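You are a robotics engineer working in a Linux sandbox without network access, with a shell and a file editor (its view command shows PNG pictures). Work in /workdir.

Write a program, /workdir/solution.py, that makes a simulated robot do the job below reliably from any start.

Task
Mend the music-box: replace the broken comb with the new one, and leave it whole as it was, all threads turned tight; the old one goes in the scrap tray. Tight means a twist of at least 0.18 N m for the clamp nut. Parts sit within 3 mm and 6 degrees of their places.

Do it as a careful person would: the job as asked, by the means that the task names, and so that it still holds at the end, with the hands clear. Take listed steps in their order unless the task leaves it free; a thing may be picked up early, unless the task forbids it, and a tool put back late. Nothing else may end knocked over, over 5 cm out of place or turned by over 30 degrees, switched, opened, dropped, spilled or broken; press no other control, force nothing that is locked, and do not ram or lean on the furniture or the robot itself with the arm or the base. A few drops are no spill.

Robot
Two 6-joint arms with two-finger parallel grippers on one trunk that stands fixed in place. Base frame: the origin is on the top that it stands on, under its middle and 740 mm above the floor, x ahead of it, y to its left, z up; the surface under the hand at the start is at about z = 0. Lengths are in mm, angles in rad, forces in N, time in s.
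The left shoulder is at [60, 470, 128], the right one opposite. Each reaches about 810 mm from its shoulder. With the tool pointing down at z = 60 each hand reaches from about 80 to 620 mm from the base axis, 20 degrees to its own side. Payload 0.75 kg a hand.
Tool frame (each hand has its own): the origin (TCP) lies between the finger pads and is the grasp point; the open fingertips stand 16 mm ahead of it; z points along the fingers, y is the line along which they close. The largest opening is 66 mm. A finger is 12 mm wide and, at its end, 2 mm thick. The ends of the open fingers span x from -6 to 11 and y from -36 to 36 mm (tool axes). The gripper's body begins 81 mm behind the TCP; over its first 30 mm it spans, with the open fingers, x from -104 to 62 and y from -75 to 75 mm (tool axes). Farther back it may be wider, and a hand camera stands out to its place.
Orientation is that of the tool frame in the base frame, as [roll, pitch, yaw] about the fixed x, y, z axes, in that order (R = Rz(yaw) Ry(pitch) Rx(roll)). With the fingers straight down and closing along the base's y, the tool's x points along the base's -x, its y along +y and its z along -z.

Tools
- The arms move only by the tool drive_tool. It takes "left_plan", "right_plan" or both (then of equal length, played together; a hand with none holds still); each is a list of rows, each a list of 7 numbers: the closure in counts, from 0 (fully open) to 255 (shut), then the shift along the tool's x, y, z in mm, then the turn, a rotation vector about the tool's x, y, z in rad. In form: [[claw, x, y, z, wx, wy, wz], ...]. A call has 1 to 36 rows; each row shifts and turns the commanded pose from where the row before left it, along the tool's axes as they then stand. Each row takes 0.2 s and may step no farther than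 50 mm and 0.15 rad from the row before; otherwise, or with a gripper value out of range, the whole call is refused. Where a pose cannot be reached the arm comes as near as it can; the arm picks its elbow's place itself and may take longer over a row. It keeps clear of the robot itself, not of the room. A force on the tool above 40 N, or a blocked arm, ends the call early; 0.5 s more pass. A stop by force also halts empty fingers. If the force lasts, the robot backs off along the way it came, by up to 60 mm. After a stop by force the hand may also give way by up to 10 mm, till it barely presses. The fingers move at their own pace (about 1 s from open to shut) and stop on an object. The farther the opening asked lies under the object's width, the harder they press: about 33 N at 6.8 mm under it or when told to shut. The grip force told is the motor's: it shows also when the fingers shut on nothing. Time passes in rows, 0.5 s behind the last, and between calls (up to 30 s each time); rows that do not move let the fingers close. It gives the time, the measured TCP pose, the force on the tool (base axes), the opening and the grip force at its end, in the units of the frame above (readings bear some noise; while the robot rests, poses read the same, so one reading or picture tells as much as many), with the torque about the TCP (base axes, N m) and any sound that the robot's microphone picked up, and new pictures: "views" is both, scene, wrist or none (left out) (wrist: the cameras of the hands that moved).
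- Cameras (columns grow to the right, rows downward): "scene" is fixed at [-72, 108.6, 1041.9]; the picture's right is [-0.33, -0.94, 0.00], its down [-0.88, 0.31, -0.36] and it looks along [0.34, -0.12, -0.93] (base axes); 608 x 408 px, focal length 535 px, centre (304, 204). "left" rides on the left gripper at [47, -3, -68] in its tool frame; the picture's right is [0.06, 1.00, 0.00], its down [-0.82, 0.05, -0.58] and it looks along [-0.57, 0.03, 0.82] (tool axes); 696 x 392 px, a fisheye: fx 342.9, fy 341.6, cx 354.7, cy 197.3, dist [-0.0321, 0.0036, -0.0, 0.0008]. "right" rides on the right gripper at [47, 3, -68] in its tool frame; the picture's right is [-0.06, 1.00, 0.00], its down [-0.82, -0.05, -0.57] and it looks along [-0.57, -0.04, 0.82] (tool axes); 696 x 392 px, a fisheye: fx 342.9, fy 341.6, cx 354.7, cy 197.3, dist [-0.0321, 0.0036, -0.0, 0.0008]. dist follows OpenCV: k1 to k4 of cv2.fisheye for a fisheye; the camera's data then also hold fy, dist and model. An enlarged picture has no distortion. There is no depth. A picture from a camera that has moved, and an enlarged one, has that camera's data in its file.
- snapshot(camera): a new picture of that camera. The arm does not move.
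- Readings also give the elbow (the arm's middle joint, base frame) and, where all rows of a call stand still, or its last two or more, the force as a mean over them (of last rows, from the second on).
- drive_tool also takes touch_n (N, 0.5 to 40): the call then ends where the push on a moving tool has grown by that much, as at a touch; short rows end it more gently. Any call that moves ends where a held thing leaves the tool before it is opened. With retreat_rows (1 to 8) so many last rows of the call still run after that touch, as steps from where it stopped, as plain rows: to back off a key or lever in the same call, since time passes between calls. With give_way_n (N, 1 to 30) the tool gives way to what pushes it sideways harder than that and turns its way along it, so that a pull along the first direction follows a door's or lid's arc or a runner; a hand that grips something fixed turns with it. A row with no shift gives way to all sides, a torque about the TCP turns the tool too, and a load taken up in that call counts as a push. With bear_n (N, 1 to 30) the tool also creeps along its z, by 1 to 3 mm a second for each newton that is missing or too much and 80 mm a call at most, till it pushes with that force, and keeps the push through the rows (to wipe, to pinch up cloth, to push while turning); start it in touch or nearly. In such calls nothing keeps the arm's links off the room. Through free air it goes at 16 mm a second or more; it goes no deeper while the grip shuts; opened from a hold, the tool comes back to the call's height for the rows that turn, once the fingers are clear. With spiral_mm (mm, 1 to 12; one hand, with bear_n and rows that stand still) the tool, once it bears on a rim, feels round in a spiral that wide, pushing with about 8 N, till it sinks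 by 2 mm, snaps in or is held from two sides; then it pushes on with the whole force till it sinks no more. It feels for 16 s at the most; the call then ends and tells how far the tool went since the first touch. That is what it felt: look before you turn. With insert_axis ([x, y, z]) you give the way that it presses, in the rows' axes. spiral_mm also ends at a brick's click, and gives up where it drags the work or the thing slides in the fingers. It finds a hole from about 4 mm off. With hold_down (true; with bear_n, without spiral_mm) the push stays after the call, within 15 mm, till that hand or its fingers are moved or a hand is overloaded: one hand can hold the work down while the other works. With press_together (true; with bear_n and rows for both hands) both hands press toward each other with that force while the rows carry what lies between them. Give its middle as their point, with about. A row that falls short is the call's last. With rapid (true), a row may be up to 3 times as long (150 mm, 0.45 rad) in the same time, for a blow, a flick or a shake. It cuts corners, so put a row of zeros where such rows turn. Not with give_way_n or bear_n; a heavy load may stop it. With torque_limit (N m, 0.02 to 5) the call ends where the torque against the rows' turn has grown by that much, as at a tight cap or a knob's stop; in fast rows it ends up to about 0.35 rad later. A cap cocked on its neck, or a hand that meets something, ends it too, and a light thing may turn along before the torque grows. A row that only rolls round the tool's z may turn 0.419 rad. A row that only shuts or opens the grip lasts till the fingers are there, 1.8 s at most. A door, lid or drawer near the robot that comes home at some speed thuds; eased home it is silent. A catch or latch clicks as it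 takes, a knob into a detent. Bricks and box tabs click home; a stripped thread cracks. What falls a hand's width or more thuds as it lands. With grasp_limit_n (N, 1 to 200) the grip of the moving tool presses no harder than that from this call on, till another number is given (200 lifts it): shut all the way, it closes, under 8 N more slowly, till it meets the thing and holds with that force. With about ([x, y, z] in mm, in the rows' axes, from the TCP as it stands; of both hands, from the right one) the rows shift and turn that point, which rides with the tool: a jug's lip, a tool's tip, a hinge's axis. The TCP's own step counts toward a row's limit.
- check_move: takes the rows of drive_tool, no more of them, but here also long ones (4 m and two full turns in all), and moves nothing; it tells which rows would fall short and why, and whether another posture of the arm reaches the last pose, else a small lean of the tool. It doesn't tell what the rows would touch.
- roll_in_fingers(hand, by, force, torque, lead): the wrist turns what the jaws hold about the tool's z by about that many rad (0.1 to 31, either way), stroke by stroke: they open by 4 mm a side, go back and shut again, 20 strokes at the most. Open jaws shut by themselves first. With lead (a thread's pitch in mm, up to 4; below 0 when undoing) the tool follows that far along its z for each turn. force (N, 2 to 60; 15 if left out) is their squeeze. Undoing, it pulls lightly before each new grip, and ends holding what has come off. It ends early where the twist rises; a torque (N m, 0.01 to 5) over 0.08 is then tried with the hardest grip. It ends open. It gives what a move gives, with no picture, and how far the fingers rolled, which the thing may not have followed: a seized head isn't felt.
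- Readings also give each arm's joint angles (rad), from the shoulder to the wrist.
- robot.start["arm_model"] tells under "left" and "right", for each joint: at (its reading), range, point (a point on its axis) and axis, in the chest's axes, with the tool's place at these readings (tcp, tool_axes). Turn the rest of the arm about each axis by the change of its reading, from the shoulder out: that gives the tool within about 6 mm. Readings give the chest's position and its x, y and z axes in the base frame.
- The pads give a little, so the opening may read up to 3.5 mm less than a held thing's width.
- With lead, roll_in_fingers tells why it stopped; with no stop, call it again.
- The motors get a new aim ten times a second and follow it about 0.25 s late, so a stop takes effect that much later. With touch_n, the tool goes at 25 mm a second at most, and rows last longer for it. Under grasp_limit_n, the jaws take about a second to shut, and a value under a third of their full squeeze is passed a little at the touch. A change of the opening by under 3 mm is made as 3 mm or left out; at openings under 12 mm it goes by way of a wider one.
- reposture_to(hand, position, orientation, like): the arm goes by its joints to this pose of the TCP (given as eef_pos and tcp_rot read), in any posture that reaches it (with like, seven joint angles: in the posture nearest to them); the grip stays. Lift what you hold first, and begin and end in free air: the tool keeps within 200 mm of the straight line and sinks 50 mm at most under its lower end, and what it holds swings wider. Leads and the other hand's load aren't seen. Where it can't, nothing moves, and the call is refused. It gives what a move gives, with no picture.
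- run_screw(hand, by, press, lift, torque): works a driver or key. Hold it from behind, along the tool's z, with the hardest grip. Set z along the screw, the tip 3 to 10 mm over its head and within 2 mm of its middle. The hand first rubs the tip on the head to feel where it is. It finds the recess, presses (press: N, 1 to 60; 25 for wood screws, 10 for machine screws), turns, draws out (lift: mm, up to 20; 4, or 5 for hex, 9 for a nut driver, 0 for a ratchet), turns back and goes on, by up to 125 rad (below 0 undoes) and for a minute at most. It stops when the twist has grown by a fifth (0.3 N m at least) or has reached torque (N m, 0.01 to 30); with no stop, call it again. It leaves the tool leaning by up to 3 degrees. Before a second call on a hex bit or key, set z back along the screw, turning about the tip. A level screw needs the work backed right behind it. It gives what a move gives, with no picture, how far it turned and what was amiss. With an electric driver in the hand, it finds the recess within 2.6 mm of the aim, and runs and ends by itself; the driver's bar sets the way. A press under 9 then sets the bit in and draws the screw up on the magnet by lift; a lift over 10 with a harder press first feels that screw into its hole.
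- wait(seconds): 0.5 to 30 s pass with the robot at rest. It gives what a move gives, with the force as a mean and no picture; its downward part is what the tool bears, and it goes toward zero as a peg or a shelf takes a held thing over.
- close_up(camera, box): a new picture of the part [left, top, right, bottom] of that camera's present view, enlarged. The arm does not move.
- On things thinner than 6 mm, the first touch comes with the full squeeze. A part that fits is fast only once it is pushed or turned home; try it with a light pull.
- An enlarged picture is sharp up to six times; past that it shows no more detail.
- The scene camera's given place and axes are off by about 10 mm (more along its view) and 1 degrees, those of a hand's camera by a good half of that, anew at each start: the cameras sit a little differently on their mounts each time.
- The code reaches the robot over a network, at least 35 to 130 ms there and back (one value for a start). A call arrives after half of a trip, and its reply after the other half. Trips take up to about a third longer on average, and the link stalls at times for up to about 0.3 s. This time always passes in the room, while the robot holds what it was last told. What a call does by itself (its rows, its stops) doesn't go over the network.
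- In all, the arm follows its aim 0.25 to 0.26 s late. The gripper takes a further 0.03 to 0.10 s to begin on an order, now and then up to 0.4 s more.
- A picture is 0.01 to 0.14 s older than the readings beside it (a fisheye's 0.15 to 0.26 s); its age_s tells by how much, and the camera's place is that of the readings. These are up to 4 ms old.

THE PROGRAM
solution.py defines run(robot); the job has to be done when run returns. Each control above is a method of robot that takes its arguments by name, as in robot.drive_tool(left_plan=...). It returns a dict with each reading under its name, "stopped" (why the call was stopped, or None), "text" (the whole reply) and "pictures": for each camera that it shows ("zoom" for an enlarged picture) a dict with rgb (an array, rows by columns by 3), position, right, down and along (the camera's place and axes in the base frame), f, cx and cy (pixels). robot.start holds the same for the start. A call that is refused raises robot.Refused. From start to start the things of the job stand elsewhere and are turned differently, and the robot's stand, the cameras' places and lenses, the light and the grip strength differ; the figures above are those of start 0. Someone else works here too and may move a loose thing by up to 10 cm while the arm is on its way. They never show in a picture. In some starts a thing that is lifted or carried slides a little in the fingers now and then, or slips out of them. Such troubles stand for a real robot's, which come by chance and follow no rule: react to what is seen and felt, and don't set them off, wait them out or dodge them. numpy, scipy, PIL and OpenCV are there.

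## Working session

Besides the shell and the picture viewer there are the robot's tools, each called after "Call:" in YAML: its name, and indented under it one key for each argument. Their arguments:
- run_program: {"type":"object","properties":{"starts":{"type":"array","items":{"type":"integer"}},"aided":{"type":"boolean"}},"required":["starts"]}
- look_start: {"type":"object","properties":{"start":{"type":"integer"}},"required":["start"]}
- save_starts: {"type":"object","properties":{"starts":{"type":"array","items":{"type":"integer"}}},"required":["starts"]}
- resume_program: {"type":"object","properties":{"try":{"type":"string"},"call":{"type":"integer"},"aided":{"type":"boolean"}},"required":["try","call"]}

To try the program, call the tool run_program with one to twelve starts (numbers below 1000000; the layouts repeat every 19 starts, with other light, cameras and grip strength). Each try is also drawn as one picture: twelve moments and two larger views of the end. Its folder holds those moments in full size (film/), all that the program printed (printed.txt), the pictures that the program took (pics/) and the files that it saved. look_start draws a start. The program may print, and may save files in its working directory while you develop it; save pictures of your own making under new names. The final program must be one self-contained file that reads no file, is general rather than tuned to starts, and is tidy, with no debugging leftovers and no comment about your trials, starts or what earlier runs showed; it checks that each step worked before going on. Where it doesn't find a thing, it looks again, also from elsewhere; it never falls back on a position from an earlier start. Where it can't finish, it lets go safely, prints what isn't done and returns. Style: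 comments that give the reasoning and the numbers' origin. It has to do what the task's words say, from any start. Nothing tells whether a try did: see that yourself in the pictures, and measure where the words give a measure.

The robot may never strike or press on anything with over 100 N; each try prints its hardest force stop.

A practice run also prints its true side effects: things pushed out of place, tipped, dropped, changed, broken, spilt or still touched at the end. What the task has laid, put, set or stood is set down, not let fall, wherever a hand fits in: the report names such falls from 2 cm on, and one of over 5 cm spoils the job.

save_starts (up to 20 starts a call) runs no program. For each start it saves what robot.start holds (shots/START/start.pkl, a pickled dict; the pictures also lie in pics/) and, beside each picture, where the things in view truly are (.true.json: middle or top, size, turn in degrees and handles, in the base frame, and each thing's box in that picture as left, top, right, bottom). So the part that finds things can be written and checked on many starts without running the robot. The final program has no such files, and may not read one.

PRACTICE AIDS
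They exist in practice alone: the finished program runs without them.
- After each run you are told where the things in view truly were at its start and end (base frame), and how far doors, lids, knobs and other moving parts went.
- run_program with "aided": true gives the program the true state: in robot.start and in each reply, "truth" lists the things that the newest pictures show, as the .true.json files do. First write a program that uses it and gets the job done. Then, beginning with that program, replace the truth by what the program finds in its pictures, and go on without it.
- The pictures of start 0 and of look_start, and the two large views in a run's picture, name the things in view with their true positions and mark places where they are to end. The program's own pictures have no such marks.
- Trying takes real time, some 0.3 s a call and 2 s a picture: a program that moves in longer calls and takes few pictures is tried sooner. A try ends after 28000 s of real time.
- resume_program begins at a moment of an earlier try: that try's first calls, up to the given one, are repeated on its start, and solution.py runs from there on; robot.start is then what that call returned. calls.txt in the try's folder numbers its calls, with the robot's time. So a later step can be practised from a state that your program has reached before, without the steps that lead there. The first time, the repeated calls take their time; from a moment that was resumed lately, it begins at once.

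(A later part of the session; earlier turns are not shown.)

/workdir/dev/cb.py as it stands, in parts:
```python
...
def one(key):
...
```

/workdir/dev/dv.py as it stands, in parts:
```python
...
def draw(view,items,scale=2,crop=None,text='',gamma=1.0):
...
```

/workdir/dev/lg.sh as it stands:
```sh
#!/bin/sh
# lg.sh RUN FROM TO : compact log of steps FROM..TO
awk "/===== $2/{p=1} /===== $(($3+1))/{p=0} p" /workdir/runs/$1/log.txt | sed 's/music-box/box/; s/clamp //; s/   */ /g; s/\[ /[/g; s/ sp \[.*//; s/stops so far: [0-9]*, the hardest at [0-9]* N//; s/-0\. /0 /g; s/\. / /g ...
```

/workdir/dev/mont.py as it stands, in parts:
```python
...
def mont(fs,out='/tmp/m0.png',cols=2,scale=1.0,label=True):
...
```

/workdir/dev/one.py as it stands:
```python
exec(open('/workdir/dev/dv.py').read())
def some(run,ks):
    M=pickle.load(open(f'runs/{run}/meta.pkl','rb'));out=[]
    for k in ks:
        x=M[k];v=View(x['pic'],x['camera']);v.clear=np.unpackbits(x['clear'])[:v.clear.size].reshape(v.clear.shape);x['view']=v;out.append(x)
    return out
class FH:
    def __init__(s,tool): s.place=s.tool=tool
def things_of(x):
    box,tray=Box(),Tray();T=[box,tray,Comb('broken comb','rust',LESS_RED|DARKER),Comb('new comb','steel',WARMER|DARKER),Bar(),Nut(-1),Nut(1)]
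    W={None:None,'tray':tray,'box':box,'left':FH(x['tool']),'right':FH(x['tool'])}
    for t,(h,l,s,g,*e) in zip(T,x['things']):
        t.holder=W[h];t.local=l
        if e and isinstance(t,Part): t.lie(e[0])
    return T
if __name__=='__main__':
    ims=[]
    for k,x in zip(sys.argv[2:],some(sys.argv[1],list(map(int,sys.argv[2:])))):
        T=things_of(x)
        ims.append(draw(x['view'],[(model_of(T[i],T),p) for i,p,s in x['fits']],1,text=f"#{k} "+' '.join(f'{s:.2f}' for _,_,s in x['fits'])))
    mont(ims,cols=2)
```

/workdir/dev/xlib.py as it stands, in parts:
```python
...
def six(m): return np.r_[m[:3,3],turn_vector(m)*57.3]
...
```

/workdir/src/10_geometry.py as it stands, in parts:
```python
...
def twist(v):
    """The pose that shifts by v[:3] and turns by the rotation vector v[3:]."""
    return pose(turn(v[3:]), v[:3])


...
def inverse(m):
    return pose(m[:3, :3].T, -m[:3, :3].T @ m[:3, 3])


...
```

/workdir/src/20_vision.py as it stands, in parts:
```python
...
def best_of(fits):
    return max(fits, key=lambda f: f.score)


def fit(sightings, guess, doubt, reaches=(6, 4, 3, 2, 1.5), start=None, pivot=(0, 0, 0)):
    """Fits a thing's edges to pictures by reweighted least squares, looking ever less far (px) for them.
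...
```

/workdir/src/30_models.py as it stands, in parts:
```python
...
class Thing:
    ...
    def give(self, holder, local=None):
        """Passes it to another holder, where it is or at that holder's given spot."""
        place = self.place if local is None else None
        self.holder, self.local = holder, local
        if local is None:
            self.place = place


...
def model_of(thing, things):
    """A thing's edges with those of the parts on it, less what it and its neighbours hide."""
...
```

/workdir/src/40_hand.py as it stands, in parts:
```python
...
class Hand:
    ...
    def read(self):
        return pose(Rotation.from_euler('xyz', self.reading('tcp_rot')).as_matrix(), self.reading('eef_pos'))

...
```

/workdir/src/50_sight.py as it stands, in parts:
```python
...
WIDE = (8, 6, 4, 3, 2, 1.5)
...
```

```bash
cd /workdir; sh dev/lg.sh 059_start113 4 4 | grep -vE "let go|gone" | head -100
```

```text
===== 4 put the broken comb in the scrap tray
 #29 t=345 see l box 0.88 n=533 d [-1.2 -0.6 -0.5 0.2 0.2 1.3] tcp [-121.6 -32.7 193.7]
 #29 t=345 part l broken comb 0.81 n=78 [0 0 -0.2 0.2 -0.1 0.2]
 #30 t=349 see l box 0.86 n=452 d [0.5 2 -0.2 0 -0.1 -0.6] tcp [-67.3 -34 109.8]
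 #30 t=349 part l broken comb 0.81 n=75 [0 -0.1 0.2 0.2 0.2 0.1]
 #31 t=353 see l box 0.80 n=412 d [0.4 -0.1 -0.4 -0.3 0 -0.4] tcp [-68.9 -36.1 71.8]
 #31 t=353 part l broken comb 0.78 n=69 [0 -0.1 0 0 0.1 0.1]
 #32 t=356 see l box 0.76 n=296 d [-0.1 0.1 0.3 -0.1 0.2 -0.2] tcp [-67.2 -34.6 62.1]
 #32 t=356 part l broken comb 0.73 n=65 [0 -0.1 -0.3 -0.1 0.2 0.1]
 nestle broken comb [4.71 1.65 -2.87 -0.21 -0.21 0.25] F [-0.8 1.5 2.7] T [-0.06 0.07 0.01] z 62.1
 #33 t=359 see l box 0.76 n=297 d [0.3 0.3 -0.1 -0.1 -0.1 0.1] tcp [-61.1 -36 60.5]
 #33 t=359 part l broken comb 0.75 n=66 [0 -0.1 0.6 -0.2 0.6 0 ]
 nestle broken comb [-1.56 0.1 -1.58 0.28 0.03 -0.17] F [-8.7 17 -1.1] T [-0.27 -0.21 0.06] z 60.5
 #34 t=362 see l box 0.75 n=254 d [-0.1 0.1 -0.1 -0.1 0 0 ] tcp [-61.8 -35.6 57.9]
 #34 t=362 part l broken comb 0.65 n=58 [0 -0.1 0.8 -0.3 0.8 -0.4]
 nestle broken comb [-1.1 0.13 1.08 0.15 0.08 -0.68] F [6.2 -9.3 0.6] T [0.24 0.15 0.01] z 57.9
 #35 t=364 held l broken comb 0.63 n=72 [0.2 0.1 1.2 -0.1 -0.3 -1.1] gap 24.4
 #36 t=368 held l broken comb 0.69 n=78 [0.3 0.1 1.1 -0.3 -0.4 -1.1] gap 24.4
 #37 t=372 held l broken comb 0.87 n=96 [0.4 0.1 1.1 -0.1 -1.1 -1 ] gap 24.4
 #38 t=375 held l broken comb 0.87 n=97 [0.4 0 1.1 -0.2 -1.2 -1.1] gap 24.4
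 [249 drive_tool] stopped in row 6 (left hand): the held thing left the tool; CP is now the measured one
!!!! Trouble: the broken comb has slipped out of the left hand.
 #39 t=384 see l box 0.84 n=533 d [-3.6 -3 0.7 0.7 0.1 1.2] tcp [-109.1 3.6 213.8]
 #39 fallen l broken comb | 0.57 p0 [339 3 63.] h-69 t16 | 0.56 p0 [339 -6 46.] h-68 t18 | 0.55 p0 [340 2 62.] h-69 t15
 #40 t=388 see l box 0.74 n=406 d [-0.4 1.5 -0.6 -0.1 -0.1 -0.1] tcp [-70.2 11.4 174.6]
 #40 fallen l broken comb | 0.58 p0 [343 -7 53.] h-69 t9 | 0.57 p0 [342 -6 53.] h-69 t10 | 0.57 p0 [343 -7 53.] h-69 t9
 #41 t=392 see l box 0.80 n=430 d [0 0 0.1 0 0.1 0 ] tcp [-70.2 11.7 174.2]
 #41 t=392 part l broken comb 0.50 n=58 [-37.3 20.9 11.7 -0.6 9.2 1.2]
 #42 t=395 see l box 0.79 n=349 d [2 -0.8 0.7 -0.6 0.1 -0.6] tcp [-100 -15.9 120.8]
 #42 t=395 part l broken comb 0.45 n=54 [-40.5 17.8 11.7 0 7.2 2.6]
 #43 t=399 see l box 0.71 n=225 d [0.4 0.2 0.7 -0.2 0 -0.4] tcp [-104.9 -21.1 93.7]
 #43 t=399 part l broken comb 0.49 n=58 [-41.6 17 10.8 1.6 6.4 3 ]
 #44 t=403 see l box 0.69 n=229 d [0.5 -0.2 0.3 -0.1 0 -0.1] tcp [-106.2 -23.9 93.7]
 #44 t=403 part l broken comb 0.49 n=58 [-41.8 16.4 10.8 1.7 6.1 3.1]
 #45 t=407 see l box 0.80 n=238 d [0.4 -0.3 -0.4 0.2 0.5 -0.1] tcp [-104 -22.7 81.5]
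 #45 t=407 part l broken comb 0.48 n=57 [-41.7 16.7 9.8 4.1 6.6 3 ]
 nestle broken comb [4.02 1.77 -6.56 2.02 -0.27 0.11] F [0.6 -1.1 3.8] T [0.24 0.24 0.02] z 81.5
 #46 t=410 see l box 0.80 n=229 d [-0.3 0.4 0.2 0 0 0.1] tcp [-98.7 -21 74.3]
 #46 t=410 part l broken comb 0.51 n=59 [-40.9 16.6 8.8 4.1 6.3 3 ]
 nestle broken comb [-1.39 3.01 -1.47 -0.18 -0.15 -0.16] F [-7.2 13.7 -1.3] T [-0.36 -0.03 -0.02] z 74.3
 #47 t=413 see l box 0.80 n=216 d [0.5 0 0.1 -0.1 0.1 0 ] tcp [-100.6 -22.3 72.1]
 #47 t=413 part l broken comb 0.50 n=58 [-41 16.5 8.5 3.8 6.2 3.1]
 nestle broken comb [0.12 1.85 0.51 -0.22 0.42 0.12] F [2.5 -4.3 3.5] T [0.36 0.04 0.04] z 72.1
!!!! Trouble: the jaws shut to 0.0 mm on the broken comb.
 #48 t=427 see l box 0.77 n=370 d [-3.1 1.2 -2.1 0.7 -0.7 1.6] tcp [-70.8 2.2 212.8]
 #48 fallen l broken comb | 0.51 p0 [339 -11 39.] h-68 t17 | 0.49 p0 [340 -4 61.] h-68 t12 | 0.49 p0 [337 -9 47.] h-68 t19
 #49 t=431 see l box 0.77 n=335 d [0.1 0.4 -0.2 0.1 -0.2 -0.5] tcp [-56.7 -0.5 154.1]
 #49 fallen l broken comb | 0.46 p0 [339 -10 39.] h-67 t14 | 0.46 p0 [337 -8 46.] h-68 t16 | 0.45 p0 [338 -8 47.] h-68 t21
 #50 t=436 see l box 0.76 n=440 d [-2 -2.7 0.6 -0.1 0.2 -0.4] tcp [-136.1 23 186.8]
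 #50 fallen l broken comb | 0.53 p0 [340 6 62.] h-69 t19 | 0.51 p0 [340 7 63.] h-69 t20 | 0.45 p0 [318 60 50.] h21 t9
 #51 t=440 see l box 0.79 n=404 d [1.9 2.4 -0.1 0.2 0 0.5] tcp [-73.7 3.3 183.9]
 #51 fallen l broken comb | 0.54 p0 [339 -12 37.] h-67 t19 | 0.52 p0 [337 -7 49.] h-68 t19 | 0.52 p0 [337 -7 49.] h-68 t20
 #52 t=444 see l box 0.80 n=270 d [0 0 0.1 0 0 -0.1] tcp [-73.8 3.6 181.8]
 #52 t=444 part l broken comb 0.63 n=56 [-33 13.7 -4.6 -18 2.8 4.1]
 #53 t=447 see l box 0.78 n=489 d [-0.1 -1.6 -2.6 -0.3 -0.2 -0.8] tcp [-100 -21 110.4]
 #53 t=447 part l broken comb 0.64 n=72 [-34 13.7 -4.7 -19.7 2.3 3.5]
 #54 t=451 see l box 0.74 n=329 d [-0.9 -0.1 0 -0.2 -0.1 -0.3] tcp [-99.8 -17.7 76.6]
 #54 t=451 part l broken comb 0.85 n=92 [-33.5 14.6 -6.2 -19.8 1.6 3.2]
 #55 t=454 see l box 0.79 n=262 d [-0.2 -0.2 0 0 -0.1 0 ] tcp [-100.1 -16.6 61.7]
 #55 t=454 part l broken comb 0.87 n=96 [-32.8 14.4 -7.4 -20.6 0.8 3.3]
 nestle broken comb [6.13 0.47 -2.26 -1.16 0.48 -0.23] F [3.2 -3.4 3.1] T [0.29 0.12 -0.14] z 61.7
 #56 t=457 see l box 0.80 n=290 d [0 0.3 -0.5 0.1 0 0.1] tcp [-93.3 -17.7 61.4]
 #56 t=457 part l broken comb 0.83 n=91 [-32.5 14.4 -7.6 -20.3 0.7 3.3]
 nestle broken comb [-0.31 -0.83 -2.21 0.34 0.12 0.1 ] F [-9.9 12.5 -0.4] T [-0.16 -0.32 0.09] z 61.4
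 #57 t=460 see l box 0.81 n=283 d [-0.1 0 -0.1 0.1 -0.1 -0.1] tcp [-93.4 -17.5 58.6]
 #57 t=460 part l broken comb 0.84 n=92 [-32.5 14.3 -7.7 -20.7 0.8 3.2]
 nestle broken comb [-0.51 0.24 0.36 -0.03 0.34 -0.08] F [-4.3 6.4 1.8] T [0.03 0.16 -0.04] z 58.6
 #58 t=463 held l broken comb 0.80 n=88 [-0.6 0.2 1.2 -0.3 0.5 0.1] gap 24.5
 #59 t=466 held l broken comb 0.76 n=85 [-0.4 0.1 1.2 -0.5 0 0.1] gap 24.5
 [326 drive_tool] stopped in row 10 (left hand): the held thing left the tool; CP is now the measured one
!!!! Trouble: the broken comb has slipped out of the left hand.
 #60 t=476 see l box 0.82 n=419 d [1.2 3.3 3 0.1 0.3 1.4] tcp [-72.7 1 216.3]
 #60 fallen l broken comb | 0.52 p0 [335 -7 51.] h-68 t21 | 0.50 p0 [340 -5 61.] h-68 t11 | 0.48 p0 [336 -8 48.] h-68 t19
 #61 t=480 see l box 0.80 n=373 d [0.4 0.9 0.4 0.1 0.2 -0.5] tcp [-61.3 -3 168.4]
 #61 fallen l broken comb | 0.52 p0 [335 -8 50.] h-68 t20 | 0.52 p0 [335 -8 50.] h-68 t20 | 0.46 p0 [331 9 72.] h-67 t17
 #62 t=484 see l box 0.78 n=269 d [0.3 0.1 0.2 0 0 -0.2] tcp [-61.1 -3 163.4]
 #62 t=484 part l broken comb 0.57 n=57 [-38.4 14.4 8.9 -17.9 8.8 3.6]
 #63 t=487 see l box 0.76 n=457 d [-0.2 -2.6 -2.9 -0.5 -0.4 -0.2] tcp [-101 -18.7 131.5]
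 #63 t=487 part l broken comb 0.67 n=74 [-42.7 15.8 8.6 -19.2 6.8 3.2]
 #64 t=491 see l box 0.68 n=221 d [-0.9 -0.2 0.1 -0.1 0 -0.6] tcp [-110.3 -14.8 84.7]
 #64 t=491 part l broken comb 0.62 n=70 [-46.2 17.9 5.7 -19.6 5.5 2.4]
 #65 t=495 see l box 0.80 n=382 d [-0.3 0 -0.3 0 0.2 0 ] tcp [-111 -13.7 97.2]
 #65 t=495 part l broken comb 0.66 n=73 [-46.4 17.3 6 -20.8 5.3 2.7]
 #66 t=499 see l box 0.79 n=391 d [-0.3 -0.4 0.4 0.1 0.1 0.1] tcp [-112.4 -12.8 96 ]
 #66 t=499 part l broken comb 0.63 n=71 [-46 17.5 5.2 -20.4 4.8 2.7]
 #67 t=502 see l box 0.68 n=237 d [0.2 0.2 -0.2 -0.1 0 -0.2] tcp [-110.8 -13.1 78 ]
 #67 t=502 part l broken comb 0.63 n=71 [-46.8 17.8 3.6 -20.7 4.5 2.4]
 nestle broken comb [4.25 -1.75 -2.98 -0.22 0.04 0 ] F [0.9 -1 4.2] T [0.23 0.17 -0.13] z 78.0
 #68 t=506 see l box 0.78 n=270 d [-0.1 0.2 -0.2 0.2 -0.2 0 ] tcp [-105.7 -12.3 75.7]
 #68 t=506 part l broken comb 0.62 n=70 [-45.2 17.6 2.7 -21 4.2 2.4]
 nestle broken comb [0.52 -0.76 -2.58 -0.75 0.18 -0.08] F [-10.7 12.4 -1.4] T [-0.17 -0.33 0.02] z 75.7
 #69 t=508 see l box 0.78 n=287 d [0.2 0 0 0.1 -0.1 0 ] tcp [-103.6 -13.4 73 ]
 #69 t=508 part l broken comb 0.63 n=70 [-44.5 17.5 2 -20.8 3.8 2.4]
 nestle broken comb [-1.24 -0.9 -1 0.28 0.14 -0.01] F [-6.4 7.9 1.1] T [0.3 0.12 -0.13] z 73.0
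 #70 t=511 see l box 0.74 n=260 d [-0.3 -0.3 0 0.2 0 0 ] tcp [-104.3 -12.3 70.5]
 #70 t=511 part l broken comb 0.62 n=70 [-41.8 17.8 1.8 -20.5 5.1 2.1]
 nestle broken comb [2.28 0.75 2.55 0.37 -1.3 -0.07] F [9 -12.3 1.9] T [0.21 0.23 -0.06] z 70.5
 #71 t=514 see l box 0.78 n=277 d [-0.1 0.5 0 -0.2 0.1 0.1] tcp [-101.4 -11 73.4]
 #71 t=514 part l broken comb 0.65 n=73 [-43.1 17.7 1.4 -20.2 3.7 2.4]
 nestle broken comb [-1.95 0.87 -3.12 0.44 1.17 -0.21] F [-9.9 13.6 -2.2] T [-0.3 -0.11 0.12] z 73.4
```

View /workdir/runs/059_start113/film.png

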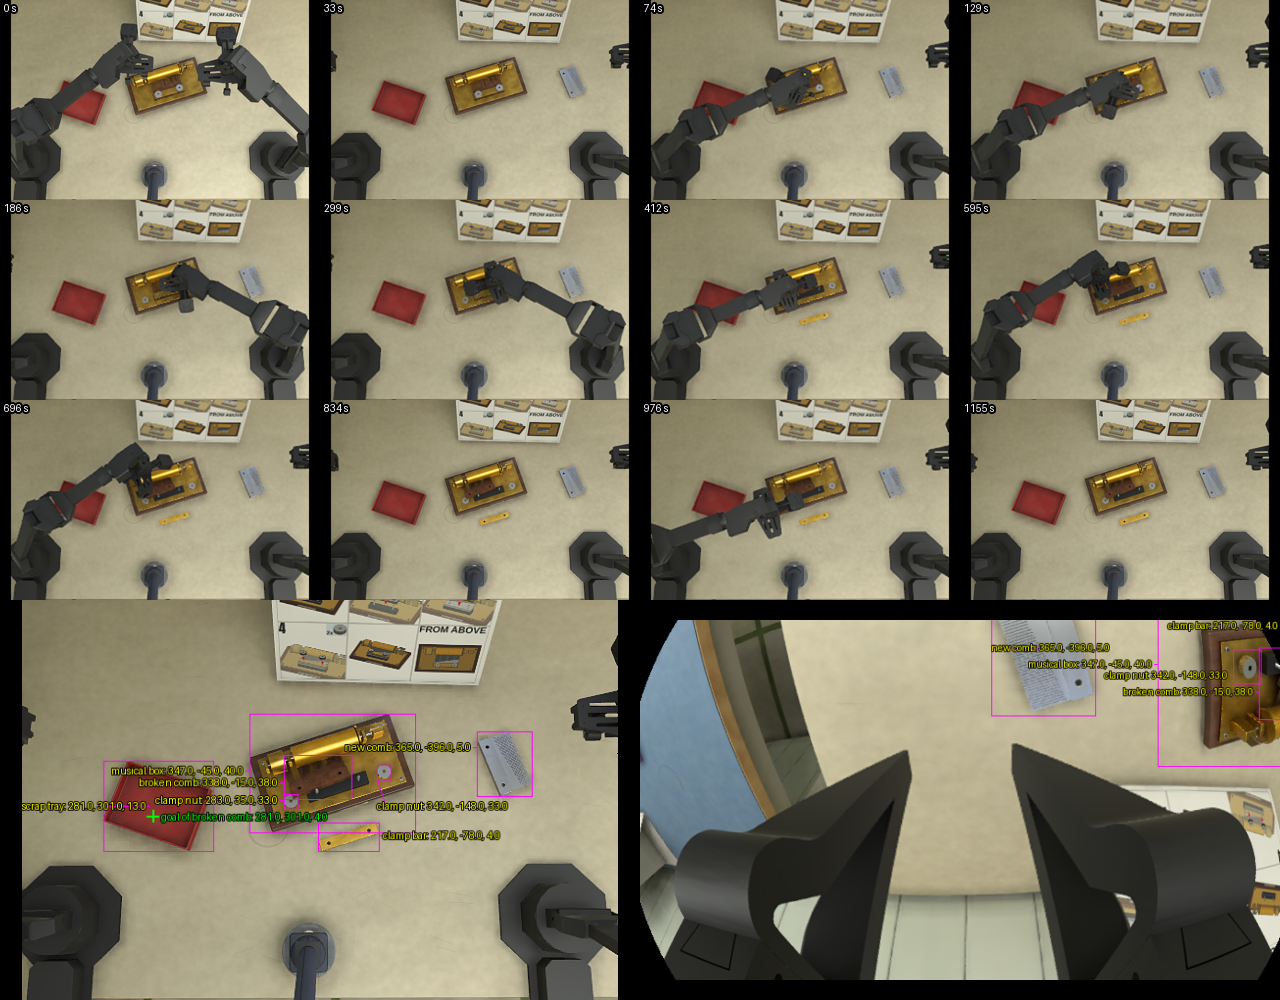

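```bash
cd /workdir && python dev/one.py 059_start113 38 57 58 59 && cat > /tmp/t3.py <<'P'
__name__='x'
exec(open('/workdir/dev/one.py').read())
for k,x in zip((37,38,57,58,59),some('059_start113',(37,38,57,58,59))):
    T=things_of(x);print(k,six(inverse(T[0].place)@x['tool']@twist([0,0,0,math.pi,0,0]))[:3],'comb',six(inverse(T[0].place)@T[2].place))
P
python /tmp/t3.py; sh dev/lg.sh 059_start113 4 4 | grep -E "held|Trouble|drive_tool" | sed -n '8,40p' | cut -c1-120
```

```text
37 [-62.77 -35.39  90.17] comb [  0.24 -15.86  72.33  -0.65   1.55  -1.1 ]
38 [-62.83 -35.27 100.97] comb [  0.05 -15.66  82.46  -0.43   2.25  -1.09]
57 [-93.37 -17.47  58.68] comb [-32.47  -0.6   34.41 -20.29   0.75   3.26]
58 [-92.57 -17.89  57.62] comb [-32.54  -0.79  34.33 -20.67   0.76   3.2 ]
59 [-95.52 -18.04  61.02] comb [-35.    -0.63  36.87 -20.75   1.3    3.57]
 #58 t=463 held l broken comb 0.80 n=88 [-0.6 0.2 1.2 -0.3 0.5 0.1] gap 24.5
 #59 t=466 held l broken comb 0.76 n=85 [-0.4 0.1 1.2 -0.5 0 0.1] gap 24.5
 [326 drive_tool] stopped in row 10 (left hand): the held thing left the tool; CP is now the measured one
!!!! Trouble: the broken comb has slipped out of the left hand.
!!!! Trouble: the jaws shut to 0.0 mm on the broken comb.
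!!!! Trouble: the jaws shut to 0.0 mm on the broken comb.
 #99 t=630 held l broken comb 0.80 n=88 [-0.4 0.1 -1.4 -0.7 0.1 0.2] gap 24.4
 #100 t=633 held l broken comb 0.81 n=88 [-0.7 -0.2 -1.3 -2.6 -0.5 0 ] gap 24.4
 [472 drive_tool] stopped in row 6 (left hand): the held thing left the tool; CP is now the measured one
!!!! Trouble: the broken comb has slipped out of the left hand.
!!!! Trouble: the jaws shut to 0.0 mm on the broken comb.
!!!! Trouble: the jaws shut to 0.0 mm on the broken comb.
!!!! Trouble: the jaws shut to 0.0 mm on the broken comb.
!!!! Trouble: the broken comb does not show between the fingers.
!!!! Trouble: the left hand does not get to the broken comb.
!!!! Trouble: the broken comb does not show between the fingers.
```

View /tmp/m0.png

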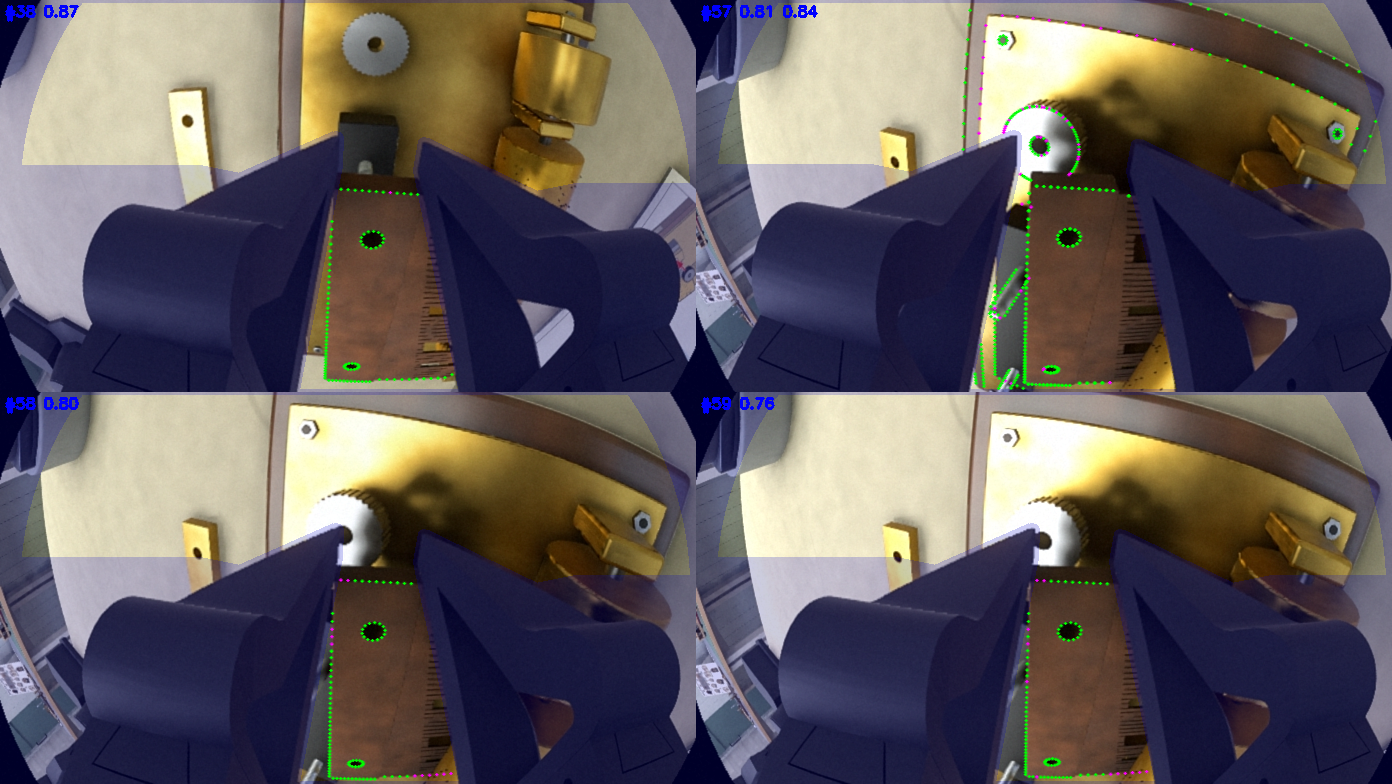

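```bash
cd /workdir && sed -n '/def retrieve/,/def fallen/p' src/60_handling.py; cat dev/cb.py; cat > /tmp/t4.py <<'P'
__name__='x'
exec(open('/workdir/dev/one.py').read())
true=twist([-32.47,-0.6,34.41,*np.radians([-20.29,0.75,3.26])])
ks=(39,40,41,42,43,45,48,49,50,51,52,53);ims=[]
for k,x in zip(ks,some('059_start113',ks)):
    T=things_of(x);box=[p for i,p,s in x['fits'] if i==0][-1];T[0].local=box;c=T[2];c.give(T[0],true)
    for lost in (None,1):
        c.lost_by=lost
        if lost: c.give(None)
        m=model_of(c,T);v=x['view']
        f=best_of(fit([(v,m)],box@true,[3,3,3,.05,.05,.05],r) for r in (WIDE,(3,2,1.5)))
        print(k,lost,round(f.score,2),f.count,six(inverse(box)@f.place),end=' | ')
    print([round(s,2) for i,p,s in x['fits'] if i==2],[round(q[0],2) for q in x.get('fallen',(0,[]))[1][:1]])
    if k in(39,40,42,45): ims.append(draw(v,[(m,f.place)],1,text=str(k)))
mont(ims)
P
python /tmp/t4.py
```

```text
    def retrieve(self, part):
        """Finds a part that has got away. What looks like it from above is then looked at from close by."""
        part.give(None)
        part.seen_by, tried = None, []
        for hand, last in self.lookouts(part):
            found = self.fallen(hand, part, last[:3, 3], 120, 2.0, tried)
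            if found:
                middle = found[2][:3, 3]
                tried.append(found[2])
                height = max(middle[2] + (70 if isinstance(part, Nut) else 110), self.floor_under(middle[None], part, 60)[0] + 45)
                self.hover_over(hand, middle, heading_of(hand.tool), height=height)
                found = self.fallen(hand, part, middle, 20, 1.0)
            if found and found[0] > part.convincing:
                self.settle(part, *found[1:])
                part.seen_by, part.lost_by = hand, None
                return
        raise Trouble(f'the {part.name} is nowhere to be seen')

    def fallen(self, hand, part, point, reach, step, but=()):
exec(open('dev/dv.py').read())
import time
from multiprocessing import Pool
cv2.setNumThreads(1)
D=pickle.load(open('dev/cb.pkl','rb'))
def prep(key):
    x=D[key];w=world(x);part=w.things[x['k']];v=View(x['pic'],x['camera']);v.clear=np.unpackbits(x['clear'])[:v.clear.size].reshape(v.clear.shape)
    part.give(None);part.lost_by=w.left;part.seen_by=None
    return x,w,part,v
def one(key):
    x,w,part,v=prep(key);tool=x['tool'];t=x['true']
    seen=v.shows(v.seen(flat(*t[0][:2],t[2],t[0][2]),np.array([[a,b,0.] for a in(-50,0,50) for b in((-5,0,5) if part is w.bar else (-20,0,20))]))).mean()
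    close=tool[2,3]<175
    point=(tool@shift(-25))[:3,3]
    if seen>.5 and (close or np.linalg.norm(point[:2]-t[0][:2])>110): point=t[0]+[6,-5,0]
    R=[];w.look=lambda h:v;w.see_standing=lambda *a:True;w.note=lambda h,tag,p,f:R.extend(f)
    w.fallen(None,part,point,*((20,1.) if close else (120,2.)))
    def right(f):
        c=apply(f[2],[0,0,11 if f[1] else 5]);d=c-t[0];s=unit(t[0]-v.camera[:3,3]);far=min(np.linalg.norm(t[0][:2]-b.place[:2,3]) for b in(w.box,w.tray))>200
        return np.linalg.norm(d-s*(d@s))<(25 if far else 9) and abs(wrap((heading_of(f[2])-t[2])*(2 if part is w.bar else 1)))<.25 and (f[1]==1 if t[1]==90 else f[1]==0 and abs(tilt_of(f[2])*57.3-t[1]%180)<(12 if part is w.bar else 8))
    ok=[f for f in R if right(f)];bad=[f for f in R if not right(f)]
    F=lambda f:f"{f[0]:.2f} p{f[1]} t{tilt_of(f[2])*57:2.0f} dz{apply(f[2],[0,0,11 if f[1] else 5])[2]-t[0][2]:+.0f}"
    return key,seen,close,ok[:1],bad[:1],f"{key[0][:3]}/{key[0][9:]} {key[1]:3} {part.name[:3]} {'C' if close else 'O'} {seen:.1f} t{t[1]} | {F(ok[0]) if ok else '     --    '} | {F(bad[0])+' '+str((bad[0][2][:3,3]-t[0]).round()) if bad else ''}"
if __name__=='__main__':
    keys=[k for k in D if len(sys.argv)<2 or any(k[0].startswith(a) for a in sys.argv[1:])]
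    t0=time.time();res=Pool(2).map(one,keys);pickle.dump(res,open('/tmp/cb_res.pkl','wb'))
    for key,seen,close,ok,bad,s in res:
        if seen>.5 and (not ok or ok[0][1] or bad and bad[0][0]>ok[0][0]-.05 or ok[0][0]<.6) or seen<=.5 and bad and bad[0][0]>.5: print(s)
    for c in (0,1):
        S_=[r for r in res if r[1]>.5 and r[2]==c]
        print('close' if c else 'over',len(S_),'best right',sum(bool(r[3]) and (not r[4] or r[3][0][0]>r[4][0][0]) for r in S_),'right',np.percentile([r[3][0][0] for r in S_ if r[3]],[0,25,50]),'wrong',np.percentile([r[4][0][0] for r in res if r[4] and r[2]==c],[50,75,100]))
    print(round(time.time()-t0),'s')
39 None 0.68 80 [-32.52  -1.63  35.09 -19.32   1.02   3.8 ] | 39 1 0.54 83 [-33.53  -1.03  37.02 -18.37   1.89   3.82] | [] [np.float64(0.57)]
40 None 0.73 86 [-32.33  -1.03  35.43 -20.17   1.62   3.27] | 40 1 0.64 96 [-33.54  -0.07  38.4  -19.01   3.42   3.11] | [] [np.float64(0.58)]
41 None 0.71 76 [-32.38  -0.83  35.57 -19.75   1.93   3.34] | 41 1 0.61 85 [-33.09  -0.18  37.36 -18.84   2.97   3.24] | [np.float64(0.5)] []
42 None 0.79 91 [-32.57  -0.57  34.88 -19.79   1.51   3.57] | 42 1 0.69 93 [-32.61  -0.61  34.92 -19.91   1.55   3.59] | [np.float64(0.45)] []
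43 None 0.68 78 [-32.06  -1.07  34.11 -21.67   0.82   3.14] | 43 1 0.58 78 [-32.15  -1.01  34.24 -21.48   0.86   3.15] | [np.float64(0.49)] []
45 None 0.73 83 [-32.39  -0.93  33.61 -20.76   1.58   3.44] | 45 1 0.64 84 [-32.42  -1.01  33.58 -20.98   1.6    3.44] | [np.float64(0.48)] []
48 None 0.65 77 [-31.5   -0.6   33.29 -19.61   0.93   3.17] | 48 1 0.53 82 [-31.87  -0.1   34.33 -18.11   1.47   3.29] | [] [np.float64(0.51)]
49 None 0.71 84 [-31.38  -0.78  32.61 -20.56   0.59   3.28] | 49 1 0.57 87 [-31.43  -1.11  32.47 -21.54   0.61   3.29] | [] [np.float64(0.46)]
50 None 0.69 82 [-33.17  -1.05  35.52 -20.05   1.14   3.46] | 50 1 0.58 88 [-32.47  -1.51  34.36 -20.89   0.76   3.43] | [] [np.float64(0.53)]
51 None 0.72 85 [-31.46  -0.58  33.13 -19.99   0.66   3.19] | 51 1 0.59 89 [-31.77  -0.39  33.81 -19.48   1.02   3.3 ] | [] [np.float64(0.54)]
52 None 0.66 59 [-31.41  -0.66  33.13 -20.12   0.66   3.04] | 52 1 0.52 65 [-33.57  -0.42  38.54 -16.24   3.5    4.37] | [np.float64(0.63)] []
53 None 0.64 72 [-32.53  -1.86  35.3  -20.41   1.2    3.5 ] | 53 1 0.6 74 [-32.97  -1.66  35.9  -20.05   1.52   3.51] | [np.float64(0.64)] []
```

View /tmp/m0.png

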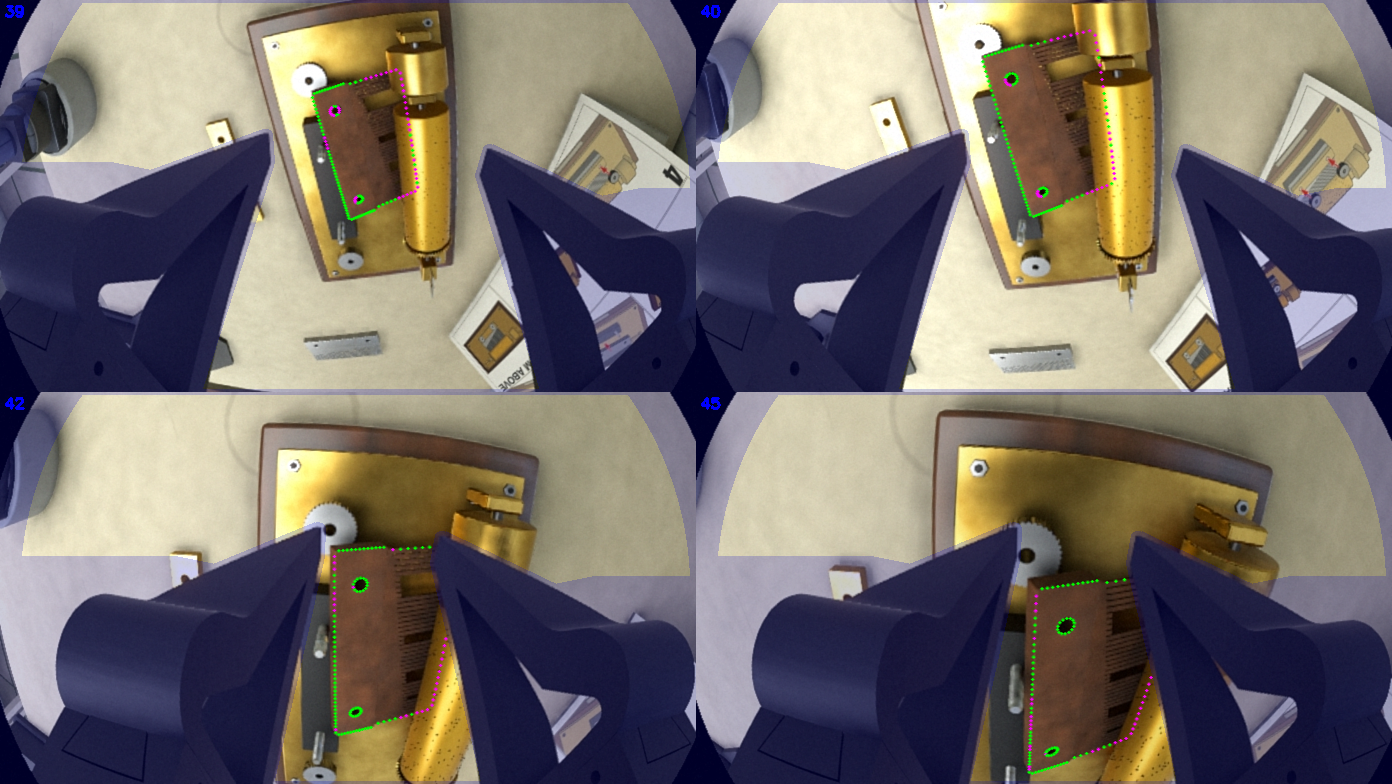

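```bash
cd /workdir && ls && wc -l src/*.py && cat dev/build.sh
```

```text
__pycache__
dev
old
pics
runs
shots
solution.py
src
start0
    93 src/10_geometry.py
   344 src/20_vision.py
   349 src/30_models.py
   265 src/40_hand.py
   195 src/50_sight.py
   571 src/60_handling.py
   270 src/70_job.py
  2087 total
#!/bin/sh
# build.sh            -> real program;  build.sh dev/xN.py -> library + experiment
cd /workdir
if [ -z "$1" ]; then cat src/*.py | grep -v '^ *self\.note(' > solution.py; else cat src/*.py dev/xlib.py "$@" > solution.py; fi
python -m py_compile solution.py
```

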